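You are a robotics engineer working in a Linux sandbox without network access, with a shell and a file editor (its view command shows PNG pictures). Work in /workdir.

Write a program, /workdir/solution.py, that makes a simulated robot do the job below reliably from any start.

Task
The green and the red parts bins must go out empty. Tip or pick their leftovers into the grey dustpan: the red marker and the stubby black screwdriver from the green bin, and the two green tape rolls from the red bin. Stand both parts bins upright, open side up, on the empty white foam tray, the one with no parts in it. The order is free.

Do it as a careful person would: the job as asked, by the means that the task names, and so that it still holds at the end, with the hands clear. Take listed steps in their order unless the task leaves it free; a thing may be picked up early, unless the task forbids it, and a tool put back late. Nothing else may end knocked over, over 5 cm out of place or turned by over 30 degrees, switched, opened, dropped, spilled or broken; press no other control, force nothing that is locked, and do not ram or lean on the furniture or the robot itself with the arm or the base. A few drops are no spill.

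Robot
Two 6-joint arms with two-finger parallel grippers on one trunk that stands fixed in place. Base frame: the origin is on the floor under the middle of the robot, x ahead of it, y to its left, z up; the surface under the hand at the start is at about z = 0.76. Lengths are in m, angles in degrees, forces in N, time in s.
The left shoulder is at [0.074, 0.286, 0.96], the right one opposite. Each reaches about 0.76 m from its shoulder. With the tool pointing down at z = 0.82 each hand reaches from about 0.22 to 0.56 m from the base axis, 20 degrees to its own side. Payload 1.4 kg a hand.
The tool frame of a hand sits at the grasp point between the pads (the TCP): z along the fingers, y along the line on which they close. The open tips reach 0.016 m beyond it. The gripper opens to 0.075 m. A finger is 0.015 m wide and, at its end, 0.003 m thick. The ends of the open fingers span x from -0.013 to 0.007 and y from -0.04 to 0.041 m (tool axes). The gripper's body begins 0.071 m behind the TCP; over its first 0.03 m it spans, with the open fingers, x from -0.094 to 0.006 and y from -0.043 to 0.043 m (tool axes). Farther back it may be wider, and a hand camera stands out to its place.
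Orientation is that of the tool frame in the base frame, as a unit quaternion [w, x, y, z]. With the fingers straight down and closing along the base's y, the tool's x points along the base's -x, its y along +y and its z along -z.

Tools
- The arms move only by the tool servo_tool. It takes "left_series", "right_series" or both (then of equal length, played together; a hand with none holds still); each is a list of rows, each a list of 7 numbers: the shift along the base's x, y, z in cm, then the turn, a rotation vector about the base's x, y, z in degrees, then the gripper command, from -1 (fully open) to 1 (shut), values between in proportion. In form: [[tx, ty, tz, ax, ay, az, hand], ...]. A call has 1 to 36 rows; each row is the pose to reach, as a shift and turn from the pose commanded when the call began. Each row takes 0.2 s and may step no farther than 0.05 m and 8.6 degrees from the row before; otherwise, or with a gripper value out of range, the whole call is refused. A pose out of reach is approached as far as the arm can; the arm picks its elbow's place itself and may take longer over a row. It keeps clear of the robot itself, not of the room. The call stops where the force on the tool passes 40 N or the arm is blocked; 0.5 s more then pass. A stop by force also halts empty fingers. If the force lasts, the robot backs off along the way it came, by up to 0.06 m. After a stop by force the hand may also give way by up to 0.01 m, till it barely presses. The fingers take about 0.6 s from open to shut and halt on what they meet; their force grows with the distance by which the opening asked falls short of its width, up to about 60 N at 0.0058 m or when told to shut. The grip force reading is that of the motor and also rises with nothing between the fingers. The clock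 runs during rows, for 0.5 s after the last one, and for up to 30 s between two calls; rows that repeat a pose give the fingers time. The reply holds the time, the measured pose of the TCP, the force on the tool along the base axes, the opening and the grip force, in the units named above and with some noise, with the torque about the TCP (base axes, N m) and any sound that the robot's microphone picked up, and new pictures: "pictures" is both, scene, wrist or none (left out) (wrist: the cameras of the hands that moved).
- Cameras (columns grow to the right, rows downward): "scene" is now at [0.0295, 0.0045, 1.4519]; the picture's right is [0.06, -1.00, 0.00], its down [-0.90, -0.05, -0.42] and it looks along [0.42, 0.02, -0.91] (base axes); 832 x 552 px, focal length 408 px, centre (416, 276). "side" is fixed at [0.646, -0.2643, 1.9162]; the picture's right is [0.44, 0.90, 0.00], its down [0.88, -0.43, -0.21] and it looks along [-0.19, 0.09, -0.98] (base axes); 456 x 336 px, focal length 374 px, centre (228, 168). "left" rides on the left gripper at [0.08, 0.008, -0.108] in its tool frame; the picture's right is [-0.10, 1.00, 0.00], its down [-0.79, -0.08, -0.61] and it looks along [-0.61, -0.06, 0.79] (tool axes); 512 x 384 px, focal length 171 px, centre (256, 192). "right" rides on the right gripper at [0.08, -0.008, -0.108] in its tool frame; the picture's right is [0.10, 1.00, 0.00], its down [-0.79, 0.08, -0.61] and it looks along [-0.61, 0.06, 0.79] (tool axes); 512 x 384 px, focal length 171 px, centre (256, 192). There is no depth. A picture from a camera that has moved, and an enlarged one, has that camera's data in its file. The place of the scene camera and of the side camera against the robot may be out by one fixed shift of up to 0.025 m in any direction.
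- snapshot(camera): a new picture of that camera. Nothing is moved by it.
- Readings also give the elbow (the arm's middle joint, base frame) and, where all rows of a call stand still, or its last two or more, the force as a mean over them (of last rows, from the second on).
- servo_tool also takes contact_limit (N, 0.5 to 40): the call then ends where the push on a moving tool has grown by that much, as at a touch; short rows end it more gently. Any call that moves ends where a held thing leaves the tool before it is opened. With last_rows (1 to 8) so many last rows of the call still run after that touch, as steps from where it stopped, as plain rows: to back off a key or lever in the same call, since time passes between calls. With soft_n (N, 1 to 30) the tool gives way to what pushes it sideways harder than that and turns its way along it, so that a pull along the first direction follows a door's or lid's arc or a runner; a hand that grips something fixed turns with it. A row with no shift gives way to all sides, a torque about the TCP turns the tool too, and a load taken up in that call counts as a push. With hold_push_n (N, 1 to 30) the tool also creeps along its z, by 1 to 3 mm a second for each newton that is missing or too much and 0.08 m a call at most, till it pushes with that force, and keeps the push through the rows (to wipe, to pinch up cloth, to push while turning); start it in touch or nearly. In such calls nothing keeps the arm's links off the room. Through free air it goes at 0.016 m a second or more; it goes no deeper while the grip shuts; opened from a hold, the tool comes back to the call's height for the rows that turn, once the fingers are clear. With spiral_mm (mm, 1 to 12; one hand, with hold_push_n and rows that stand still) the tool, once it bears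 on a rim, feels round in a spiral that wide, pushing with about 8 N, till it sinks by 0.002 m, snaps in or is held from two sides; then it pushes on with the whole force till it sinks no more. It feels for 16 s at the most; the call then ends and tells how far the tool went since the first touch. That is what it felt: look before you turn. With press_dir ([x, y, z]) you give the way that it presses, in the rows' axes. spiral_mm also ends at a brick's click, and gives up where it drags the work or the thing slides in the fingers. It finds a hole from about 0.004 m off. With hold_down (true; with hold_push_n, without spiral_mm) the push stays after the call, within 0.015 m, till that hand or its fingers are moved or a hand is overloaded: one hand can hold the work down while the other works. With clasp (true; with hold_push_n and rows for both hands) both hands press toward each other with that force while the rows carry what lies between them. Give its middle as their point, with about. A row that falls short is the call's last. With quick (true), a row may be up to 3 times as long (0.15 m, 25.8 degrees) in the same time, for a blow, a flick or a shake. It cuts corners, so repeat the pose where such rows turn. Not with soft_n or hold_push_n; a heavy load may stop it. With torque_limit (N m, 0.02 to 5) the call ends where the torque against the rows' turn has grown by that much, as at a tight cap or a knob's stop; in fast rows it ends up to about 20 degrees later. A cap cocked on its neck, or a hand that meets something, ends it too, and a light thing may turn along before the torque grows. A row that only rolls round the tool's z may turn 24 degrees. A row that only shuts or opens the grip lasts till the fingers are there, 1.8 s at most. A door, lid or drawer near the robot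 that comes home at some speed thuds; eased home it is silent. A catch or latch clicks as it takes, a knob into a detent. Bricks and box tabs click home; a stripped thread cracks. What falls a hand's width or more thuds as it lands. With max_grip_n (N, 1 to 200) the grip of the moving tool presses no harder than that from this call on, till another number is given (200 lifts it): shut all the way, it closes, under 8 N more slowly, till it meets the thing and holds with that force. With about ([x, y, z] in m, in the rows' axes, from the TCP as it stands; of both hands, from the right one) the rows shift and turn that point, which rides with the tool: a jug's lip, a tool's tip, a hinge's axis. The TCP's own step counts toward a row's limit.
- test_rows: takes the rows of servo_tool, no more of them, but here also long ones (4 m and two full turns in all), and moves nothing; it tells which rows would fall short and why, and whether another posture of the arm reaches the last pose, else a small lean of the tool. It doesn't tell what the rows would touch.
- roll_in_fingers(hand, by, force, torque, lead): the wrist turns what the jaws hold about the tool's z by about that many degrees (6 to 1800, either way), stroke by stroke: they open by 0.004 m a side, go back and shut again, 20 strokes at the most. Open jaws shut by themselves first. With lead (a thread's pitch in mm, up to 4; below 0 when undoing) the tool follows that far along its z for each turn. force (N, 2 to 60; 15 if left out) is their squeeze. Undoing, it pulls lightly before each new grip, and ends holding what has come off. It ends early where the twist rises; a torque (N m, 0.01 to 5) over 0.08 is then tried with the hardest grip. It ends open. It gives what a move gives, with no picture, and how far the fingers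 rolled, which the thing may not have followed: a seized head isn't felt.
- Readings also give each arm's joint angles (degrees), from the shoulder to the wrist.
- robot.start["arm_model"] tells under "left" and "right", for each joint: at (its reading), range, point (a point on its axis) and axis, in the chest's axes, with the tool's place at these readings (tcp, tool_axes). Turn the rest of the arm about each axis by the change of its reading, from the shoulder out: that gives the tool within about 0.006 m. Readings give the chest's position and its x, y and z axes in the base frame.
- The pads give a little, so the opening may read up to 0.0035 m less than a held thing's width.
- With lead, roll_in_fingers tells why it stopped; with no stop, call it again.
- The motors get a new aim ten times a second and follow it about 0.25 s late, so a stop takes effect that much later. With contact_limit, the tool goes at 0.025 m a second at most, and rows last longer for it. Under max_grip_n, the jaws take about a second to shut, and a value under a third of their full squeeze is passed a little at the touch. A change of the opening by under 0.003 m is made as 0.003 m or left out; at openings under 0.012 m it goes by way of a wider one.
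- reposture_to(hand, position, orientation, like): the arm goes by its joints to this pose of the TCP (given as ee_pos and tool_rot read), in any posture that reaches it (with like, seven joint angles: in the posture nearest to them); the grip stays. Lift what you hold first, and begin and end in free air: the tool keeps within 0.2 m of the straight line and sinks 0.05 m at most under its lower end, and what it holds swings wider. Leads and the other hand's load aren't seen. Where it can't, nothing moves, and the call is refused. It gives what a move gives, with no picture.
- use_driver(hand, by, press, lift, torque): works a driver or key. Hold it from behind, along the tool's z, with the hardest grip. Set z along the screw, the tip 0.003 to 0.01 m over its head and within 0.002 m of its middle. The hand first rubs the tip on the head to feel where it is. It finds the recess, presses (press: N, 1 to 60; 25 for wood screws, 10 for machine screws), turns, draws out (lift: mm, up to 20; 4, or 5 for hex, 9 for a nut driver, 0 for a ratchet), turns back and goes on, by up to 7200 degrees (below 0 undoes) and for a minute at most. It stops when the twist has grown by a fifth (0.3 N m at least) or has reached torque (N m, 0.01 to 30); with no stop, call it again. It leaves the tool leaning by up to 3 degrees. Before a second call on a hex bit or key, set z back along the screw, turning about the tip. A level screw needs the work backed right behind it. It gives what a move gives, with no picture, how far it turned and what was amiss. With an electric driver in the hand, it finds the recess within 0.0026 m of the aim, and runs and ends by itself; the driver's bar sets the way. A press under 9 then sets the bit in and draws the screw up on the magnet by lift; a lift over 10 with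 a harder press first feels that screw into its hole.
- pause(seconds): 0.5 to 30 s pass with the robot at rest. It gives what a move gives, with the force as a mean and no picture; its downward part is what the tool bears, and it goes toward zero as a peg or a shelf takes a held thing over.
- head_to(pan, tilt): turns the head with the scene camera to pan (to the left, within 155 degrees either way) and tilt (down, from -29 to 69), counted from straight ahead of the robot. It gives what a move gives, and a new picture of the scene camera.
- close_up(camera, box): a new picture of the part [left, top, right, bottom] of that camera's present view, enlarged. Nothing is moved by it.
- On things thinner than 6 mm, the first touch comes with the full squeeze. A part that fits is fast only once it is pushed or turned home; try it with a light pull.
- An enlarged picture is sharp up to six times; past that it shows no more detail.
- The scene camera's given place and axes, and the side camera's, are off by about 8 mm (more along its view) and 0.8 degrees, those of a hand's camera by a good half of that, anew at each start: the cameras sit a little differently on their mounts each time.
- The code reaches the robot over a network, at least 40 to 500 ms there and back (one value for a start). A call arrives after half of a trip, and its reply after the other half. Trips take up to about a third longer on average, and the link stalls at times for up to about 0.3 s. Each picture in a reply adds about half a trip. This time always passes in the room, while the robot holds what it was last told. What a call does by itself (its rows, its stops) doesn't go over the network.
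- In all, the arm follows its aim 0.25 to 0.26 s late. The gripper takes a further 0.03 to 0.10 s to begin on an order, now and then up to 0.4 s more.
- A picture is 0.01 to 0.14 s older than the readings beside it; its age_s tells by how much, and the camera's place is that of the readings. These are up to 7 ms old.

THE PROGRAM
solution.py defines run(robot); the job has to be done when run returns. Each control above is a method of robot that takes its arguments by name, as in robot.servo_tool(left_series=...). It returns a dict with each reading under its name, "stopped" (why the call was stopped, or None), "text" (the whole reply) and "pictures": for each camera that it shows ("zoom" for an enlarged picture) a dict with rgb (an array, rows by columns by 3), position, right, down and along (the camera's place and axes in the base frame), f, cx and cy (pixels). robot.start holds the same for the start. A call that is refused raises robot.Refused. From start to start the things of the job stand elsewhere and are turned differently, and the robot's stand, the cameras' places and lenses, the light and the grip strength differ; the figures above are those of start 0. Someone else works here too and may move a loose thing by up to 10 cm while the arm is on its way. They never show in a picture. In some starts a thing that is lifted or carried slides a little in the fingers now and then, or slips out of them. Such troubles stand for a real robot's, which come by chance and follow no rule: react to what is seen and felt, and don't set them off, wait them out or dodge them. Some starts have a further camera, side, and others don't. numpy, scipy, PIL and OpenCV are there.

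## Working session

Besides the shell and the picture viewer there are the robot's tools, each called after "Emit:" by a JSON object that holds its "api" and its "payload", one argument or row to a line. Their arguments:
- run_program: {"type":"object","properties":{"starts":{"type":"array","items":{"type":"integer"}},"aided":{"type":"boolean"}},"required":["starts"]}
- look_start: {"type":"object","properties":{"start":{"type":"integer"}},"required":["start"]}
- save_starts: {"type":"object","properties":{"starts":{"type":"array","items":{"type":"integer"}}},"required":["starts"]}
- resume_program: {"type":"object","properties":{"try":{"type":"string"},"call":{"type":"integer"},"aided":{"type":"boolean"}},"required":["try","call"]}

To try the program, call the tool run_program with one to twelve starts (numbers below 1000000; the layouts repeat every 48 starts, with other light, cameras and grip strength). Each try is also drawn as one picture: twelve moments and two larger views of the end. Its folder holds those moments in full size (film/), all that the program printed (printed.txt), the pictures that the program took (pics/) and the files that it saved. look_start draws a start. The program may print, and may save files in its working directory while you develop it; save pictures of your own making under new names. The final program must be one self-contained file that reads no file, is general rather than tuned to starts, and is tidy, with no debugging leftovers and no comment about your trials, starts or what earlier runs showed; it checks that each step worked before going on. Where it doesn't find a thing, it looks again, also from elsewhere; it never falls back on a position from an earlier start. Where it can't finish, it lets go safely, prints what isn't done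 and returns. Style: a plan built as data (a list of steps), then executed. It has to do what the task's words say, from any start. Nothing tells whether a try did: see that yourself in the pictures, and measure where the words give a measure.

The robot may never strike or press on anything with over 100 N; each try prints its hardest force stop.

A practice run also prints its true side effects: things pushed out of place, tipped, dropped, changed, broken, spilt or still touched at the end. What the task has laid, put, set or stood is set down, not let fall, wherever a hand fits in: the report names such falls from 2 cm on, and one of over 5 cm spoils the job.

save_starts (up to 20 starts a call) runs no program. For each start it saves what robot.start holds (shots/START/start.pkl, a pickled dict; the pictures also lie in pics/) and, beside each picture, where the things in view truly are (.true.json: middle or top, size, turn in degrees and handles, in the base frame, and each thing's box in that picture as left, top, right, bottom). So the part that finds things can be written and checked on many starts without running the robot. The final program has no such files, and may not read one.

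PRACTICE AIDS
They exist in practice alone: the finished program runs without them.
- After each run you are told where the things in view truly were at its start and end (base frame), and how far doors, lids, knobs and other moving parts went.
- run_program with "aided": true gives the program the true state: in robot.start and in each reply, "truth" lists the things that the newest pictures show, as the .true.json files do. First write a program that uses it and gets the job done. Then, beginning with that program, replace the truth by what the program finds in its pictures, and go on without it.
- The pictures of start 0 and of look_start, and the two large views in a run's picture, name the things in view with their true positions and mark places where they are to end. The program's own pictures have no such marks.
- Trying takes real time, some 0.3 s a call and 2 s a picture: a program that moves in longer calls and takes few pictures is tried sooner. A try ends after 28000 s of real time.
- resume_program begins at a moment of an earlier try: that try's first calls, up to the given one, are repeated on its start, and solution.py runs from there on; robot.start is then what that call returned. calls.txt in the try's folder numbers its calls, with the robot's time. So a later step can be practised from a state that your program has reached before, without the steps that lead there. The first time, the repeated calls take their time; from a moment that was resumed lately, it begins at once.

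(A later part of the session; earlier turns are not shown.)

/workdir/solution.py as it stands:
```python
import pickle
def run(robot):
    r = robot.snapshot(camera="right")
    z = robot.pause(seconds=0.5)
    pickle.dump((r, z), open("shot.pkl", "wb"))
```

Emit:
{"api": "resume_program", "payload": {
  "try": "013_start23",
  "call": 94,
  "aided": true
}}

```text
start 23: the program ran to its end; ended at 207 s after 2 calls; force stops 0; side effects: reject bin is still touched; picture: runs/016_start23/film.png
truly, at the start (base frame, m): stubby screwdriver middle [0.445, -0.17, 0.78], turned -90.0 degrees; dustpan middle [0.482, 0.262, 0.792], turned 0.0 degrees; marker pen middle [0.53, -0.17, 0.773], turned 0.0 degrees; insulating tape middle [0.497, 0.004, 0.773], turned -82.0 degrees; insulating tape middle [0.595, 0.018, 0.773], turned -82.0 degrees; green parts bin middle [0.51, -0.17, 0.822], turned -90.0 degrees; side base tray top [0.56, -0.47, 0.78], turned -90.0 degrees; red reject bin middle [0.546, 0.011, 0.822], turned -82.0 degrees
truly, at the end (base frame, m): stubby screwdriver middle [0.445, -0.17, 0.78], turned -90.0 degrees; dustpan middle [0.482, 0.262, 0.792], turned 0.0 degrees; marker pen middle [0.53, -0.17, 0.773], turned 0.0 degrees; insulating tape middle [0.504, 0.311, 0.773], turned -87.0 degrees; insulating tape middle [0.574, 0.314, 0.774], turned -89.0 degrees; green parts bin middle [0.51, -0.17, 0.822], turned -90.0 degrees; side base tray top [0.56, -0.47, 0.78], turned -90.0 degrees; red reject bin middle [0.525, -0.51, 0.891], turned -89.0 degrees; side base tray middle [0.56, -0.47, 0.774], turned -90.0 degrees; finished base middle [0.743, -0.743, 0.833], turned 179.0 degrees; finished base middle [0.744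, -0.765, 0.833], turned 179.0 degrees; finished base middle [0.743, -0.787, 0.833], turned 179.0 degrees; screwdriver bit middle [0.78, -0.5, 0.776], turned to -0.0 degrees (shut 0.0, open 360.0); finished base middle [0.742, -0.809, 0.833], turned 179.0 degrees; finished base middle [0.741, -0.831, 0.833], turned 179.0 degrees; screwdriver trigger middle [0.78, -0.415, 0.797], turned to -0.0 degrees (shut 0.0, open 5.0)
truly, parts that move: screwdriver bit turns from 0 (shut) to 360 (open) degrees: -0 at the start, -0 to -0 on the way, -0 at the end; screwdriver trigger turns from 0 (shut) to 5 (open) degrees: -0 at the start, -0 to -0 on the way, -0 at the end
```

```bash
cd /workdir; ls; cat build.sh; wc -l src/*.py; ls runs | tail -30
```

```text
build.sh
core.py
pics
runs
shots
solution.py
src
start0
tmp
#!/bin/bash
# ./build.sh -> dev build with logging;  ./build.sh final -> clean build
cd /workdir; cat src/[a-y]_*.py | grep -v '# DEV$' > core.py
if [ "$1" = final ]; then cp core.py solution.py; else cat src/[a-z]_*.py > solution.py; fi
python3 -m py_compile solution.py && rm -rf __pycache__
  206 src/a_geom.py
  329 src/b_view.py
  234 src/c_kin.py
  272 src/d_plan.py
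  420 src/e_job.py
   75 src/z_dev.py
 1536 total
010_start8
011_start10
011_start2
011_start3
011_start4
011_start7
011_start9
012_start12
012_start13
012_start14
012_start15
012_start16
012_start17
012_start18
012_start19
012_start20
012_start21
013_start18
013_start22
013_start23
013_start24
013_start25
013_start26
013_start27
013_start28
013_start29
013_start63
014_start27
015_start23
016_start23
```

```bash
cd /workdir; cat src/a_geom.py
```

```text
from collections import namedtuple

import cv2
import numpy as np
from scipy.spatial.transform import Rotation

BENCH = 0.76
UP = np.array([0.0, 0.0, 1.0])
DOWN = np.diag([-1.0, 1.0, -1.0])


# ---------------------------------------------------------------- geometry

def turn(vector):
    """The rotation matrix of a rotation vector in degrees."""
    return Rotation.from_rotvec(vector, degrees=True).as_matrix()


def turn_vector(matrix):
    return Rotation.from_matrix(matrix).as_rotvec(degrees=True)


def ramp(value, low, high):
    return np.clip((value - low) / (high - low), 0, 1)


def wrap(angle, period=360):
    return (angle + period / 2) % period - period / 2


class Pose:
    """A frame (or an array of frames): its origin, and its axes as the columns of a matrix."""

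    def __init__(self, pos=(0, 0, 0), rot=np.eye(3)):
        self.pos, self.rot = np.array(pos, float), np.array(rot, float)

    @staticmethod
    def flat(x, y, z, yaw):
        return Pose(np.stack(np.broadcast_arrays(x, y, z), -1), turn(np.multiply.outer(yaw, UP)))

    def __getitem__(self, index):
        return Pose(self.pos[index], self.rot[index])

    def __matmul__(self, other):
        return Pose(self.pos + (self.rot @ other.pos[..., None])[..., 0], self.rot @ other.rot)

    def inverse(self):
        back = np.swapaxes(self.rot, -1, -2)
        return Pose(-(back @ self.pos[..., None])[..., 0], back)

    def put(self, points):
        return np.asarray(points) @ np.swapaxes(self.rot, -1, -2) + (self.pos if self.pos.ndim == 1 else self.pos[:, None])

    def local(self, points):
        return (np.asarray(points) - self.pos) @ self.rot

    def moved(self, shift=(0, 0, 0), by=(0, 0, 0)):
        return Pose(self.pos + shift, turn(by) @ self.rot)

    def at_height(self, z):
        return Pose(self.pos * [1, 1, 0] + np.multiply.outer(z, UP), self.rot)

    def toward(self, other, part):
        return self.moved(np.multiply.outer(part, other.pos - self.pos),
                          np.multiply.outer(part, turn_vector(other.rot @ self.rot.T)))

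    def gap(self, other):
        return np.linalg.norm(other.pos - self.pos), np.linalg.norm(turn_vector(other.rot @ self.rot.T))

    @property
    def yaw(self):
        return np.degrees(np.arctan2(self.rot[..., 1, 0], self.rot[..., 0, 0]))

    @property
    def tilt(self):
        return np.degrees(np.arccos(np.clip(self.rot[..., 2, 2], -1, 1)))


def combinations(*choices):
    """Every combination of the choices, as one array for each."""
    return [grid.ravel() for grid in np.meshgrid(*choices, indexing="ij")]


def rounded(half_x, half_y, radius, z):
    """The corner points of a level rectangle with rounded corners."""
    return np.array([(sx * (half_x - radius * (1 - np.cos(a))), sy * (half_y - radius * (1 - np.sin(a))), z)
                     for sx in (1, -1) for sy in (1, -1) for a in np.radians([0, 45, 90])])


def block(xs, ys, zs):
    return np.array([(x, y, z) for x in xs for y in ys for z in zs], float)


def both_sides(solid):
    return [np.array(solid, float), np.array(solid, float) * [1, -1, 1]]


def patch(xs, ys, step=0.003):
    """Points that fill a level rectangle."""
    return block(*[np.linspace(a, b, int(round((b - a) / step)) + 1) for a, b in (xs, ys)], [0])


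def rings(*radii):
    angles = np.radians(np.arange(0, 360, 15))
    return np.vstack([np.c_[r * np.cos(angles), r * np.sin(angles), 0 * angles] for r in radii])


def beside(xs, y):
    return both_sides(patch(xs, (y, y)))


# ---------------------------------------------------------------- the shapes of the things

BIN_LENGTH, BIN_WIDTH, BIN_HEIGHT, BIN_SILL, BIN_WALL = 0.1175, 0.075, 0.125, 0.069, 0.003


def bin_solids():
    """A parts bin as convex solids; its x points to the low front wall."""
    def ring(z, inset=0.0):
        draft = 1 - z / BIN_HEIGHT
        return rounded(BIN_LENGTH - 0.003 * draft - inset, BIN_WIDTH - 0.003 * draft - inset, 0.006 - inset, z)

    wall = np.vstack([ring(z, inset) for z in (BIN_SILL, BIN_HEIGHT) for inset in (0, BIN_WALL)])
    x, y = wall[:, 0], wall[:, 1]
    stub = np.vstack([wall[(x > 0) & (y > 0)], block([0.1145, 0.1168], [0.062], [BIN_SILL, BIN_HEIGHT])])
    return [np.vstack([ring(0), ring(BIN_SILL)]), wall[x < 0], *both_sides(wall[y > 0]), *both_sides(stub)]


def pan_solids():
    """The dustpan as convex solids; its x points from the handle to the lip."""
    side = [(x, y, z) for y in (0.119, 0.1225) for x, z in ((-0.043, 0), (-0.043, 0.049), (0.007, 0.049), (0.161, 0))]
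    return [block([-0.043, 0.1715], [-0.1205, 0.1205], [0, 0.002]), *both_sides(side),
            block([-0.043, -0.04], [-0.1225, 0.1225], [0, 0.049]),
            np.vstack([rings(0.011)[:, [2, 0, 1]] + [x, 0, 0.051] for x in (-0.167, -0.04)])]


SOLIDS = {"bin": bin_solids(), "pan": pan_solids(), "bench": [block([0, 0.35], [-0.25, 0.55], [0])],
          "tray": [np.vstack([rounded(0.181, 0.197, 0.012, z) for z in (0, 0.028)])]}
SOLIDS["fingertips"] = both_sides([(0.006, 0.0375, 0.016), (-0.006, 0.0375, 0.016), (0.006, 0.0385, 0.016),
                                   (-0.006, 0.0385, 0.016), (0.006, 0.0375, -0.03), (-0.044, 0.0375, -0.03),
                                   (0.006, 0.0515, -0.03)])

# Cuts through a finger: place along the tool's z, far end along its x, thickness.
FINGER = [(0.016, -0.007, 0.002), (-0.01, -0.03, 0.009), (-0.033, -0.058, 0.016), (-0.046, -0.091, 0.025),
          (-0.064, -0.091, 0.025)]


def gripper_solids(opening):
    """The fingers and the body of a gripper in its tool frame."""
    cuts = [block([0.007, far], [opening / 2, opening / 2 + thick], [z]) for z, far, thick in FINGER]
    fingers = [solid for pair in zip(cuts, cuts[1:]) for solid in both_sides(np.vstack(pair))]
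    return fingers + [block([-0.093, 0.006], [-0.044, 0.044], [-0.056, -0.1]),
                      block([-0.078, -0.013], [-0.03, 0.03], [-0.085, -0.2])]


def camera_solids(hand):
    """The hand camera and its stalk in the tool frame."""
    y = 0.008 if hand == "left" else -0.008
    return [Pose([0.08, y, -0.108], turn([0, -37.6, 0])).put(block([-0.011, 0.011], [-0.0125, 0.0125], [-0.021, 0])),
            block([-0.015, 0.075], [y - 0.008, y + 0.008], [-0.124, -0.115])]


# What stands up from each thing, as boxes (x, y and z limits), and its inner floor (x and y limits, height).
WALLS = {
    "bin": [((-0.1175, 0.1175), (0.0705, 0.076), (0, 0.125)), ((-0.1175, 0.1175), (-0.076, -0.0705), (0, 0.125)),
            ((-0.1175, -0.1115), (-0.075, 0.075), (0, 0.125)), ((-0.1175, -0.108), (-0.07, 0.07), (0.1, 0.115)),
            ((0.1115, 0.1175), (-0.075, 0.075), (0, BIN_SILL)),
            ((0.113, 0.1175), (0.062, 0.075), (0, 0.125)), ((0.113, 0.1175), (-0.075, -0.062), (0, 0.125))],
    "pan": [((-0.043, -0.04), (-0.1225, 0.1225), (0, 0.049)), ((-0.04, -0.028), (-0.12, 0.12), (0.04, 0.049)),
            ((-0.171, -0.035), (-0.011, 0.011), (0.036, 0.064))] +
           [((x0, x1), ys, (0, z)) for x0, x1, z in ((-0.043, 0.045, 0.049), (0.045, 0.1, 0.037), (0.1, 0.161, 0.019))
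            for ys in ((0.119, 0.1225), (-0.1225, -0.119))],
    "tray": [((-0.181, 0.181), ys, (0, 0.028)) for ys in ((0.18, 0.197), (-0.197, -0.18))] +
            [(xs, (-0.197, 0.197), (0, 0.028)) for xs in ((0.165, 0.181), (-0.181, -0.165))]}
FLOORS = {"bin": ((-0.1115, 0.1115), (-0.069, 0.069), 0.004), "pan": ((-0.04, 0.127), (-0.119, 0.119), 0.003),
          "tray": ((-0.165, 0.165), (-0.18, 0.18), 0.02), "bench": ((0.0, 0.35), (-0.25, 0.55), 0.0)}
PAN_LIP = ((0.127, 0.2), (-0.15, 0.15), (0, 0.003))
WORK_AREA = ((0.2, 0.75), (-0.7, 0.65))


# The leftovers. Each has its number, its body as boxes, the height of its middle and that at which it is seen, a mark
# (a point and its colour) and its looks: colour, points that have it, groups of points that don't, and a weight.
LEFTOVERS = {
    "tape": dict(
        count=2, middle=0.009, height=0.019, mark=((0.025, 0, 0), "green"), turns=range(0, 360, 90),
        body=[((-0.031, 0.031), (-0.016, 0.016), (0, 0.019)), ((-0.016, 0.016), (-0.031, 0.031), (0, 0.019)),
              ((-0.024, 0.024), (-0.024, 0.024), (0, 0.019))],
        looks=[("green", rings(0.0225, 0.026), [rings(0.011, 0.0155)], 0.65),
               ("green", rings(0.025, 0.028), [rings(0.04, 0.045)], 0.35)]),
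    "marker": dict(
        count=1, middle=0.009, height=0.009, mark=((0.047, 0, 0), "red"), turns=range(0, 360, 8),
        body=[((-0.0675, 0.0675), (-0.009, 0.009), (0, 0.018))],
        looks=[("red", patch((0.031, 0.064), (-0.006, 0.006)),
                [*beside((0.031, 0.064), 0.015), patch((0.073, 0.079), (-0.006, 0.006)),
                 patch((0.006, 0.018), (-0.006, 0.006))], 0.4),
               ("red", patch((-0.065, -0.059), (-0.004, 0.004)), [patch((-0.05, -0.044), (-0.004, 0.004))], 0.2),
               ("white", patch((-0.05, 0.02), (-0.005, 0.005)), [patch((0.031, 0.049), (-0.006, 0.006))], 0.2),
               ("white", patch((-0.05, 0.02), (-0.006, 0.006)), [np.vstack(beside((-0.05, 0.02), 0.014))], 0.2)]),
    "screwdriver": dict(
        count=1, middle=0.0165, height=0.0165, mark=((-0.024, 0, 0), "black"), turns=range(0, 360, 8),
        body=[((-0.0475, 0.002), (-0.018, 0.018), (0, 0.034)), ((0, 0.0475), (-0.003, 0.003), (0, 0.02))],
        looks=[("black", patch((-0.044, -0.004), (-0.012, 0.012)),
                [*beside((-0.044, -0.002), 0.024), patch((-0.057, -0.057), (-0.015, 0.015)),
                 np.vstack(beside((0.01, 0.013), 0.01) + beside((0.01, 0.013), 0.015))], 0.8),
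               ("black", patch((0.034, 0.046), (-0.001, 0.001), 0.002), [np.vstack(beside((0.034, 0.046), 0.008))], 0.1),
               ("grey", patch((0.008, 0.046), (-0.001, 0.001), 0.002), [np.vstack(beside((0.012, 0.046), 0.008))], 0.1)])}
```

```bash
cd /workdir; cat src/b_view.py
```

```text
# ---------------------------------------------------------------- pictures

def white_balance(rgb):
    """Gains that make the brightest colourless parts of a picture neutral."""
    pixels = cv2.GaussianBlur(rgb, (0, 0), 1.0).reshape(-1, 3).astype(np.float32) + 1
    gains = np.ones(3, np.float32)
    for limit in (0.4, 0.2, 0.1):
        even = pixels * gains
        plain = pixels[(np.ptp(even, axis=1) < limit * even.max(1)) & (pixels.max(1) < 245)]
        bright = np.median(plain[plain.sum(1) >= np.percentile(plain.sum(1), 93)], axis=0)
        gains = bright.mean() / bright
    return gains


class View:
    """A picture, the pose of its camera, and how well each pixel matches the colours that matter."""

    def __init__(self, picture, gains):
        axes = np.array([picture[name] for name in ("right", "down", "along")]).T
        self.pose = Pose(picture["position"], Rotation.from_matrix(axes).as_matrix())
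        self.f, self.centre = picture["f"], np.array([picture["cx"], picture["cy"]]) - 0.5
        self.rgb = cv2.GaussianBlur(picture["rgb"].astype(np.float32) * (gains / 255).astype(np.float32), (0, 0), 0.7)
        self.shape = self.rgb.shape[:2]
        self.hidden = np.zeros(self.shape, np.float32)
        hue, sat, value = cv2.split(cv2.cvtColor(self.rgb, cv2.COLOR_RGB2HSV))
        value = value / np.percentile(value, 99)
        chroma = sat * value / (value + 0.02)
        grey = 1 - ramp(chroma, 0.17, 0.32)
        self.colour = {
            "red": ramp(chroma, 0.3, 0.48) * ramp(abs(wrap(hue - 2)), 26, 14),
            "green": ramp(chroma, 0.16, 0.3) * ramp(hue, 70, 90) * ramp(hue, 156, 140),
            "bench": ramp(chroma, 0.2, 0.35) * ramp(hue, 140, 156) * ramp(hue, 215, 200),
            "grey": grey,
            "white": grey * ramp(value, 0.25, 0.42),
            "black": (1 - ramp(chroma, 0.22, 0.38)) * ramp(value, 0.42, 0.3)}

    def pixels(self, points):
        local = self.pose.local(points)
        return local[..., :2] / np.maximum(local[..., 2:], 1e-3) * self.f + self.centre

    @staticmethod
    def read(image, pixels, outside=0.0):
        grid = np.clip(pixels, -9, 2e4).astype(np.float32).reshape(-1, 2)
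        rows = np.vstack([grid, np.zeros((1000 - len(grid) % 1000, 2), np.float32)]).reshape(-1, 1000, 2)
        found = cv2.remap(image, rows, None, cv2.INTER_LINEAR, borderValue=outside)
        return found.reshape(-1, *image.shape[2:])[:len(grid)].reshape(pixels.shape[:-1] + image.shape[2:])

    def hulls(self, solids):
        """The outline of each convex solid, in pixels and in the camera's frame."""
        near = 0.012
        for solid in solids:
            local = self.pose.local(solid)
            front, back = local[local[:, 2] > near], local[local[:, 2] <= near]
            if len(front) == 0:
                continue
            part = (front[:, None, 2:] - near) / (front[:, None, 2:] - back[None, :, 2:])
            local = np.vstack([front, (front[:, None] + part * (back[None] - front[:, None])).reshape(-1, 3)])
            pixels = local[:, :2] / local[:, 2:] * self.f + self.centre
            order = cv2.convexHull(pixels.astype(np.float32), returnPoints=False)[:, 0]
            yield pixels[order], local[order]

    def cover(self, solids, grow=0):
        """The pixels that these solids cover."""
        mask = np.zeros(self.shape, np.uint8)
        for pixels, _ in self.hulls(solids):
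            cv2.fillConvexPoly(mask, np.round(pixels * 8).astype(np.int32), 1, shift=3)
        if grow:
            mask = cv2.dilate(mask, cv2.getStructuringElement(cv2.MORPH_ELLIPSE, (2 * grow + 1,) * 2))
        return mask.astype(np.float32)

    def outline(self, solids, step=5.0):
        """Points on the silhouette of these solids, and its outward normals in the picture."""
        points, normals = [np.zeros((0, 3))], [np.zeros((0, 2))]
        for pixels, local in self.hulls(solids):
            edges = np.roll(pixels, -1, axis=0) - pixels
            for i, length in enumerate(np.linalg.norm(edges, axis=1)):
                a, b = local[i], local[(i + 1) % len(local)]
                if length > step:
                    part = (np.arange(int(length / step))[:, None] + 0.5) / int(length / step)
                    points.append(((1 - part) * a / a[2] + part * b / b[2]) / ((1 - part) / a[2] + part / b[2]))
                    normals.append(np.tile([edges[i, 1] / length, -edges[i, 0] / length], (len(part), 1)))
        points, normals = self.pose.put(np.vstack(points)), np.vstack(normals)
        pixels = self.pixels(points)
        keep = (self.read(self.cover(solids), pixels + 2 * normals, 1.0) < 0.3) & \
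               (self.read(self.hidden, pixels, 1.0) < 0.3)
        return points[keep], normals[keep]

    def edge_offsets(self, colour, points, normals, reach):
        """How far along each normal the colour ends, and whether it clearly does."""
        steps = np.arange(-reach - 3, reach + 4)
        lines = self.pixels(points)[:, None] + steps[None, :, None] * normals[:, None]
        level, hidden = self.read(self.colour[colour], lines), self.read(self.hidden, lines, 1.0)
        count, rows = 2 * reach + 1, np.arange(len(points))
        fall = sum(level[:, k:k + count] - level[:, 4 + k:4 + k + count] for k in range(3)) / 3
        fall *= sum(hidden[:, k:k + count] for k in (0, 3, 6)) < 0.3
        best = np.argmax(fall - 0.25 * abs(steps[3:-3]) / reach, axis=1)
        near = level[rows[:, None], best[:, None] + np.arange(7)]
        drops = np.maximum(near[:, :-1] - near[:, 1:], 0) ** 2 + 1e-6
        return best - reach + drops @ np.arange(-2.5, 3) / drops.sum(1), fall[rows, best] > 0.35


class Thing:
    """A bin, the dustpan or the tray."""

    def __init__(self, name, kind, colour, pose=None):
        self.name, self.kind, self.colour, self.pose = name, kind, colour, pose
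        self.match, self.seen = 0.0, 0
        body = np.vstack(SOLIDS[kind][:4])
        self.box = np.c_[body.min(0), body.max(0)]

    def solids(self):
        return [self.pose.put(solid) for solid in SOLIDS[self.kind]]

    def walls(self):
        return [(self.pose, box) for box in WALLS.get(self.kind, [])]

    def holds(self, point, margin=0.0):
        """Whether a point lies over this thing's inner floor."""
        local = self.pose.local(point)
        return all(low + margin <= value <= high - margin for value, (low, high) in zip(local, FLOORS[self.kind][:2]))


def walls_of(things):
    return [wall for thing in things for wall in thing.walls()]


def in_sight(eyes, points, walls):
    """For each eye and each point, whether none of the walls stands between them."""
    clear = np.ones((len(eyes), len(points)), bool)
    for frame, box in walls:
        start = frame.local(eyes)[:, None]
        way = frame.local(points) - start + 1e-9
        ends = np.stack([(limit - start) / way for limit in np.transpose(box)])
        enter, leave = ends.min(0).max(-1), ends.max(0).min(-1)
        clear &= (enter >= leave) | (enter > 0.98) | (leave < 0)
    return clear


def visible_outline(view, thing, others):
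    points, normals = view.outline(thing.solids())
    boxes = [(other.pose, other.box + [-0.003, 0.003]) for other in others if other is not thing]
    keep = in_sight(view.pose.pos[None], points, boxes)[0]
    return points[keep], normals[keep]


def align(view, things, camera_play, plays, reaches, pivot=None):
    """Fit the silhouettes of the things to the picture by moving them and the camera.

    A play is the expected error of a pose: three shifts (m) and three turns (degrees). The camera turns about
    the pivot. The reaches are the search distances in pixels, one for each round.
    """
    pivot = Pose(view.pose.pos if pivot is None else pivot)
    mount, firsts = pivot.inverse() @ view.pose, [pivot] + [thing.pose for thing in things]
    play = np.concatenate([camera_play, *plays]).astype(float)
    state = np.zeros(len(play))
    for reach in reaches:
        rows, misses = [np.zeros((0, len(play)))], [np.zeros(0)]
        for k, thing in enumerate(things, 1):
            points, normals = visible_outline(view, thing, things)
            thing.seen, thing.match = len(points), 0.0
            if len(points) == 0:
                continue
            miss, clear = view.edge_offsets(thing.colour, points, normals, reach)
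            thing.match = np.mean(clear & (abs(miss) < 2))
            points, normals, local = points[clear], normals[clear], view.pose.local(points[clear])
            slope = np.c_[normals, -np.sum(normals * local[:, :2], axis=1) / local[:, 2]] * view.f / local[:, 2:]
            slope = slope @ view.pose.rot.T
            row = np.zeros((len(points), len(play)))
            row[:, :6] = -np.c_[slope, np.radians(np.cross(points - pivot.pos - state[:3] * play[:3], slope))]
            row[:, 6 * k:6 * k + 6] = np.c_[slope, np.radians(np.cross(points - thing.pose.pos, slope))]
            rows.append(row * play)
            misses.append(miss[clear])
        rows, misses, change = np.vstack(rows), np.concatenate(misses), np.zeros(len(play))
        for width in (reach / 2, reach / 4, reach / 6):
            weight = 1 / (1 + ((misses - rows @ change) / max(width, 0.8)) ** 2) / (1 + reach / 3) ** 2
            change = np.linalg.solve(rows.T @ (rows * weight[:, None]) + np.eye(len(play)),
                                     rows.T @ (weight * misses) - state)
        state += change
        poses = [first.moved(move[:3], move[3:]) for first, move in zip(firsts, (state * play).reshape(-1, 6))]
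        view.pose = poses[0] @ mount
        for thing, pose in zip(things, poses[1:]):
            thing.pose = pose


LEVEL = np.array([1, 1, 0, 0, 0, 1])


def outline_match(view, thing, others):
    """How much of a thing's visible silhouette the picture bears out."""
    points, normals = visible_outline(view, thing, others)
    if len(points) < 30:
        return 0.0
    miss, clear = view.edge_offsets(thing.colour, points, normals, 3)
    return np.mean(clear * ramp(abs(miss), 3, 0.5))


def refit(view, thing, pose, others):
    """Fit a thing's silhouette near a pose, from starts along its length. Tells the best match and its pose."""
    fits = []
    for along in (0, -0.025, 0.025):
        trial = Thing(thing.name, thing.kind, thing.colour, pose.moved(along * pose.rot[:, 0]))
        align(view, [trial], np.zeros(6), [LEVEL * [0.02, 0.02, 0, 0, 0, 8]], [8, 5, 3, 3])
        fits.append((outline_match(view, trial, others) - 2 * abs(along), trial.pose))
    return max(fits, key=lambda fit: fit[0])


def bench_edge(view):
    """How far ahead of the robot the bench begins."""
    xs = np.arange(0.1, 0.6, 0.002)
    lines = block(xs, np.arange(-0.6, 0.6, 0.01), [BENCH]).reshape(len(xs), -1, 3)
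    share = view.read(view.colour["bench"], view.pixels(lines)).mean(1)
    return xs[np.argmax(share > 0.15)]


def search(view, thing, others, height):
    """Look for a thing all over the bench: the likeliest blobs of its colour, then its silhouette in every turn."""
    cell, (xs, ys) = 0.005, WORK_AREA
    grid = block(np.arange(xs[0] - 0.2, xs[1] + 0.3, cell), np.arange(ys[0] - 0.3, ys[1] + 0.3, cell), [0])
    grid = grid.reshape(len(np.unique(grid[:, 0])), -1, 3)
    middle, half = thing.box.mean(1), np.ptp(thing.box, axis=1) / 2
    plan = view.read(view.colour[thing.colour] * (1 - view.hidden), view.pixels(grid + UP * (BENCH + middle[2])))
    inner, outer = (int(2 * size / cell) | 1 for size in (half[:2].min(), half[:2].max() + 0.04))
    blobs = 1.6 * cv2.blur(plan, (inner, inner)) - cv2.blur(plan, (outer, outer))
    blobs[(grid[..., 0] < xs[0]) | (grid[..., 0] > xs[1]) | (grid[..., 1] < ys[0]) | (grid[..., 1] > ys[1])] = -1
    best = (-1, None)
    for _ in range(3):
        centre = grid[np.unravel_index(np.argmax(blobs), blobs.shape)]
        blobs[np.linalg.norm(grid - centre, axis=2) < 0.1] = -1
        for yaw in range(-90, 90 if thing.kind == "tray" else 270, 30):
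            pose = Pose.flat(*centre[:2], height(centre), yaw)
            trial = Thing(thing.name, thing.kind, thing.colour, pose.moved(-pose.rot @ (middle * [1, 1, 0])))
            align(view, [trial], np.zeros(6), [[0.05, 0.05, 0.01, 0, 0, 30]], [20, 16, 12, 8, 5, 3, 3])
            best = max(best, (outline_match(view, trial, others), trial.pose), key=lambda pair: pair[0])
        if best[0] > 0.65:
            break
    return best[1]


def floor_in_view(view, home, things, height):
    """The pixels that show what lies at this height over a thing's floor, without grazing rays and the pan's dark lip."""
    (xs, ys, floor), eye = FLOORS[home.kind], view.pose.pos
    level, walls = home.pose.pos[2] + floor + height, walls_of(things) + [(home.pose, PAN_LIP)] * (home.kind == "pan")
    walls = [pose.put(block(x, y, (np.clip(level - pose.pos[2], *z), z[1]))) for pose, (x, y, z) in walls]
    steep = view.cover([rings(1.5 * (eye[2] - level)) + [*eye[:2], level]])
    free = 1 - np.maximum(view.hidden, view.cover(walls, 1))
    return view.cover([home.pose.put(block(xs, ys, [floor + height]))]) * steep * free


SEEN = 0.45


class Leftover:
    """A leftover, the thing that it lies on or in, its pose in that thing's frame, and how clearly it was seen there."""

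    def __init__(self, kind, home, local, score):
        self.kind, self.home, self.local, self.score = kind, home, local, score

    @property
    def pose(self):
        return self.home.pose @ self.local

    @property
    def in_pan(self):
        return self.home.kind == "pan" and self.home.holds(self.pose.pos)

    def walls(self):
        return [(self.pose, box) for box in LEFTOVERS[self.kind]["body"]]

    def distance(self, other):
        return np.linalg.norm(self.pose.pos - other.pose.pos)

    def part_shown(self, view, things):
        """How much of it would have to show in this picture."""
        model = LEFTOVERS[self.kind]
        points = self.pose.put(model["looks"][0][1] + UP * model["height"])
        return view.read(floor_in_view(view, self.home, things, model["height"]), view.pixels(points)).mean()


def spot(view, kind, home, things):
    """The leftovers of one kind that a picture shows on or in a thing."""
    model, (xs, ys, floor) = LEFTOVERS[kind], FLOORS[home.kind]
    plane = home.pose @ Pose(UP * (floor + model["height"]))
    shown = floor_in_view(view, home, things, model["height"])
    layers = {name: np.dstack([view.colour[name] * shown, shown]) for name, *_ in model["looks"]}

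    def placed(points, centres, yaws):
        return centres[:, None] + np.einsum("nij,pj->npi", turn(yaws[:, None] * UP), points)

    def sample(name, *placing):
        return view.read(layers[name], view.pixels(plane.put(placed(*placing)))).mean(1).T

    def rate(centres, yaws):
        score, seen = 0, 0
        for name, inside, outsides, weight in model["looks"]:
            hit, part = sample(name, inside, centres, yaws)
            spills = [(spill + 0.02) / (rim + 0.08) for spill, rim in (sample(name, side, centres, yaws) for side in outsides)]
            score += weight * (1.1 * hit / (part + 0.1) - (np.mean(spills, axis=0) + np.max(spills, axis=0)) / 2)
            seen += weight * part
        return score * ramp(seen, 0.15, 0.45)

    marks, (mark, colour) = patch(xs, ys, 0.004), model["mark"]
    marks = marks[view.read(layers[colour], view.pixels(plane.put(marks)))[:, 0] > 0.5]
    if colour == home.colour or len(marks) == 0:
        return []
    yaws = np.tile(np.array(model["turns"], float), len(marks))
    marks = np.repeat(marks, len(model["turns"]), axis=0)
    centres = marks - turn(yaws[:, None] * UP) @ mark
    body = placed(np.vstack([block(*box) for box in model["body"]]), centres, yaws)
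    ahead = 9 if home.kind == "pan" else xs[1]
    fits = np.all((body > [xs[0] - 0.008, ys[0] - 0.008, -9]) & (body < [ahead + 0.008, ys[1] + 0.008, 9]), axis=(1, 2))
    scores = np.zeros(len(yaws))
    for part in np.array_split(np.flatnonzero(fits), fits.sum() // 5000 + 1) if fits.any() else []:
        scores[part] = rate(centres[part], yaws[part])
    found = []
    while scores.max() > 0.3 and len(found) <= model["count"]:
        centre, yaw = centres[np.argmax(scores)], yaws[np.argmax(scores)]
        for span in (0.004, 0.002):
            steps = np.linspace(-span, span, 7)
            near = block(steps, steps, [0] if kind == "tape" else steps * 2000)
            score = rate(centre + near * [1, 1, 0], yaw + near[:, 2])
            weight = np.exp((score - score.max()) / 0.01)
            shift = weight @ near / weight.sum()
            centre, yaw = centre + shift * [1, 1, 0], yaw + shift[2]
        scores[np.linalg.norm(centres - centre, axis=1) < 0.05] = 0
        scores[np.linalg.norm(marks - centre - turn(yaw * UP) @ mark, axis=1) < 0.03] *= kind == "tape"
        found.append(Leftover(kind, home, Pose.flat(*centre[:2], floor, yaw * (kind != "tape")), score.max()))
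    return [item for item in found if item.score > SEEN]
```

```bash
cd /workdir; cat src/c_kin.py
```

```text
# ---------------------------------------------------------------- the arms

SIDE = {"left": 1, "right": -1}
UPPER_ARM, FOREARM, FOREARM_BEND, WRIST_LINK = 0.264, 0.2522, np.radians(13.76), 0.074
WRIST_TO_TCP = np.array([0.044, 0.0, 0.1663])


def arm_base(hand):
    return np.array([0.06, 0.3 * SIDE[hand], 0.9602])


def joints_for(hand, poses):
    """Joint angles (degrees, both arms counted alike) for tool poses, and the slack left in the arm's stretch."""
    tx, tz = poses.rot[..., :, 0], poses.rot[..., :, 2]
    wrist = poses.pos - poses.rot @ WRIST_TO_TCP - arm_base(hand)
    swing = np.arctan2(wrist[..., 1], wrist[..., 0])
    c, s = np.cos(swing), np.sin(swing)
    pitch = np.arctan2(-tz[..., 2], tz[..., 0] * c + tz[..., 1] * s)
    out = np.hypot(wrist[..., 0], wrist[..., 1]) - 0.02 - WRIST_LINK * np.cos(pitch)
    high = wrist[..., 2] + WRIST_LINK * np.sin(pitch)
    span = np.hypot(out, high)
    bend = np.arccos(np.clip((span ** 2 - UPPER_ARM ** 2 - FOREARM ** 2) / (2 * UPPER_ARM * FOREARM), -1, 1))
    shoulder = np.arctan2(out, high) - np.arctan2(FOREARM * np.sin(bend), UPPER_ARM + FOREARM * np.cos(bend))
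    elbow = bend + FOREARM_BEND
    level = np.stack([-np.sin(pitch) * c, -np.sin(pitch) * s, -np.cos(pitch)], -1)
    roll = np.arctan2(np.sum(np.cross(level, tx) * tz, -1), np.sum(level * tx, -1))
    aside = np.arcsin(np.clip(tz[..., 1] * c - tz[..., 0] * s, -1, 1))
    angles = np.stack([swing, shoulder, elbow, pitch - shoulder - elbow + np.pi / 2, aside, roll], -1)
    return np.degrees(angles), UPPER_ARM + FOREARM - span


def pose_for(hand, angles):
    swing, shoulder, elbow, flex, aside, roll = np.radians(angles)
    pitch, fore = shoulder + elbow + flex - np.pi / 2, shoulder + elbow - FOREARM_BEND
    out = 0.02 + UPPER_ARM * np.sin(shoulder) + FOREARM * np.sin(fore) + WRIST_LINK * np.cos(pitch)
    high = UPPER_ARM * np.cos(shoulder) + FOREARM * np.cos(fore) - WRIST_LINK * np.sin(pitch)
    rot = (Rotation.from_euler("ZYZ", [swing, pitch, aside]) * Rotation.from_euler("YZ", [np.pi / 2, roll])).as_matrix()
    return Pose(arm_base(hand) + [out * np.cos(swing), out * np.sin(swing), high] + rot @ WRIST_TO_TCP, rot)


def reach_margin(hand, poses):
    """How well within the arm's reach tool poses lie: 0 at its limit, 1 when at ease."""
    angles, slack = joints_for(hand, poses)
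    return np.min([slack / 0.03, (88 - abs(angles[..., 3])) / 12, (118 - abs(angles[..., 5])) / 15,
                   (70 - abs(angles[..., 4])) / 15, (150 - angles[..., 2]) / 15, (angles[..., 1] + 40) / 15], axis=0)


class Trouble(Exception):
    """Something did not go as planned: the step has to begin again with a new look."""


class Arm:
    """One arm. Its poses are those in the frame of the things: the readings plus the error last seen by its camera."""

    FRICTION = np.array([0.15, 0.45, 0.45, 0.25, 0.25, 0.25])
    RAISED = np.array([0, 8, 88, 72, 0, 0])
    WIDEST = 0.075

    def __init__(self, robot, hand):
        self.robot, self.hand, self.reply = robot, hand, robot.start
        self.shift, self.twist, self.lead = np.zeros(3), np.zeros(3), np.zeros(6)
        self.opening, self.located_at = self.WIDEST, np.full(3, 9.0)
        picture = robot.start["pictures"][hand]
        self.gains = white_balance(picture["rgb"])
        view = View(picture, self.gains)
        view.pose = self.read.inverse() @ view.pose
        view.hidden[int(0.64 * view.shape[0]):] = 1
        align(view, [Thing("fingertips", "fingertips", "black", Pose())], [0.005] * 3 + [0.45] * 3, [np.zeros(6)],
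              [14, 10, 7, 5, 3, 3])
        self.mount = view.pose

    @property
    def read(self):
        w, x, y, z = self.reply[self.hand + "_tool_rot"]
        return Pose(self.reply[self.hand + "_ee_pos"], Rotation.from_quat([x, y, z, w]).as_matrix())

    @property
    def pose(self):
        return self.read.moved(self.shift, self.twist)

    @property
    def angles(self):
        return joints_for(self.hand, self.read)[0]

    @property
    def width(self):
        return self.reply[self.hand + "_width"]

    def as_read(self, poses):
        return poses.moved(-self.shift, -self.twist)

    def margin(self, poses):
        return reach_margin(self.hand, self.as_read(poses))

    def drawn_in(self, pose):
        """This pose, moved toward the shoulder as far as it takes to reach it."""
        poses = pose.toward(Pose(arm_base(self.hand), pose.rot).at_height(pose.pos[2]), np.arange(0, 0.3, 0.01))
        return poses[np.argmax(self.margin(poses) > 0.2)]

    def locate(self, pose):
        """Take it that the tool truly is at this pose."""
        self.shift, self.twist = pose.pos - self.read.pos, turn_vector(pose.rot @ self.read.rot.T)
        self.located_at = pose.pos

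    @property
    def doubt(self):
        """The likely error of the tool's pose, which grows with the way since it was last seen."""
        way = min(np.linalg.norm(self.pose.pos - self.located_at), 0.35)
        return np.repeat([0.003 + 0.04 * way, 1 + 6 * way], 3)

    def solids(self):
        """Rough solids round the arm and its gripper."""
        joints = [arm_base(self.hand), np.array(self.reply[self.hand + "_elbow"]), self.read.put(-WRIST_TO_TCP)]
        ball = block(*[[-0.05, 0.05]] * 3)
        return [np.vstack([ball + a, ball + b]) for a, b in zip(joints, joints[1:])] + \
               [self.pose.put(solid) for solid in gripper_solids(self.width) + camera_solids(self.hand)]

    def view(self):
        self.order([np.zeros(6)], pictures="wrist")
        view = View(self.reply["pictures"][self.hand], self.gains)
        view.pose = self.mount
        view.hidden = view.cover(gripper_solids(self.width), 3)
        view.pose = self.pose @ self.mount
        return view

    def order(self, rows, **options):
        series = [[*map(float, row), float(1 - 2 * self.opening / self.WIDEST)] for row in rows]
        try:
            self.reply = self.robot.servo_tool(**{self.hand + "_series": series}, **options)
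        except self.robot.Refused as refusal:
            raise Trouble(f"a move was refused: {refusal}")
        return self.reply["stopped"]

    def follow(self, path, **options):
        """Run through joint angles, each joint led by its friction. Tells why the arm stopped, if it did."""
        for first in range(0, len(path), 36):
            at, rows = self.angles, []
            start = pose_for(self.hand, at + self.lead)
            for angles in path[first:first + 36]:
                self.lead, at = np.clip(self.lead + 4 * (angles - at), -self.FRICTION, self.FRICTION), angles
                pose = pose_for(self.hand, angles + self.lead)
                rows.append([*100 * (pose.pos - start.pos), *turn_vector(pose.rot @ start.rot.T)])
            stopped = self.order(rows, **options)
            if stopped:
                self.lead = np.zeros(6)
                return stopped

    def line(self, goals, step):
        """The joint angles along straight lines through the goals, the tool turning the way that the joints allow."""
        path, start = [], self.read
        for goal in map(self.as_read, goals):
            if reach_margin(self.hand, goal) < -0.02:
                raise Trouble("a pose is out of reach")
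            first, last = (joints_for(self.hand, pose)[0] for pose in (start, goal))
            distance, angle = start.gap(goal)
            count = int(max(distance, angle / 200, abs(last[5] - first[5]) / 200) / step) + 1
            rots = [pose_for(self.hand, angles).rot for angles in np.linspace(first, last, count + 1)[1:]]
            path += list(joints_for(self.hand, Pose(np.linspace(start.pos, goal.pos, count + 1)[1:], rots))[0])
            start = goal
        return path

    def run(self, path):
        stopped = self.follow(path + path[-1:])
        if stopped:
            raise Trouble(f"the {self.hand} arm stopped: {stopped}")

    def glide(self, *goals, step=0.02):
        """Go straight through some poses, and on to the last one if the soft joints stay well short of it."""
        self.run(self.line(goals, step))
        if self.pose.gap(goals[-1])[0] > 0.008:
            self.run(self.line(goals[-1:], step))

    def settle(self, goal, step=0.02):
        """Go straight to a pose and correct what the soft joints leave of the way."""
        for _ in range(4):
            distance, angle = self.pose.gap(goal)
            if distance > 0.0017 or angle > 0.8:
                self.run(self.line([goal], step))
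        DEV.say("   settle", np.round(self.pose.pos - goal.pos, 4), round(self.pose.gap(goal)[1], 1))  # DEV

    def lower(self, goal, press=0.0, tries=4):
        """Go down slowly to a pose, aiming `press` beyond it. Tells how far above it the hand ends.

        Friction in the joints can look like a touch, so a touch counts when a second try gets no farther;
        the push that has built up is then taken off again.
        """
        left, excess = np.inf, np.zeros(6)
        for _ in range(tries):
            path, last = self.line([goal.moved(-press * UP)], 0.005), left
            stopped = self.follow(path, contact_limit=20)
            left, excess = self.pose.pos[2] - goal.pos[2], (excess + path[-1] - self.angles) * (not stopped)
            DEV.say("   lower", stopped and stopped[:160], np.round(self.pose.pos - goal.pos, 4), self.reply[self.hand + "_contact_force"])  # DEV
            if left < 0.004:
                return left
            if last - left < (0.004 if stopped else last / 2):
                break
        self.follow(np.linspace(self.angles, self.angles - 0.7 * excess, 4))
        DEV.say("   eased", np.round(self.pose.pos - goal.pos, 4), self.reply[self.hand + "_contact_force"])  # DEV
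        return left

    def swing(self, *stations):
        """Go through free air by the joints."""
        path, start = [], self.angles
        for angles in stations:
            count = int(max(abs(angles - start) @ [1, 1, 1, 0.5, 0.5, 0] / 4.5, abs(angles - start).sum() / 7)) + 1
            path += list(np.linspace(start, angles, count + 1)[1:])
            start = angles
        self.run(path)

    def raised(self, swing):
        return self.RAISED + [swing, 0, 0, 0, 0, 0]

    def travel(self, goal, opening):
        """Go to a pose above the things, by way of a raised and drawn-in posture if it is far."""
        self.opening, angles = opening, joints_for(self.hand, self.as_read(goal))[0]
        if self.pose.gap(goal)[0] > 0.1:
            self.swing(self.raised(self.angles[0]), self.raised(angles[0]), angles)
        else:
            self.glide(goal)

    def park(self):
        parked = self.raised({"left": 35, "right": -55}[self.hand])
        if abs(self.angles - parked).max() > 5:
            self.swing(self.raised(self.angles[0]), parked)

    @property
    def loaded(self):
        return self.opening == 0 and self.width > 0.0012 and self.reply[self.hand + "_grasp_force"] > 5

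    def grip(self, opening, force=200):
        self.opening = min(opening, self.WIDEST)
        self.order([np.zeros(6)] * (3 if opening else 7), max_grip_n=force)
```

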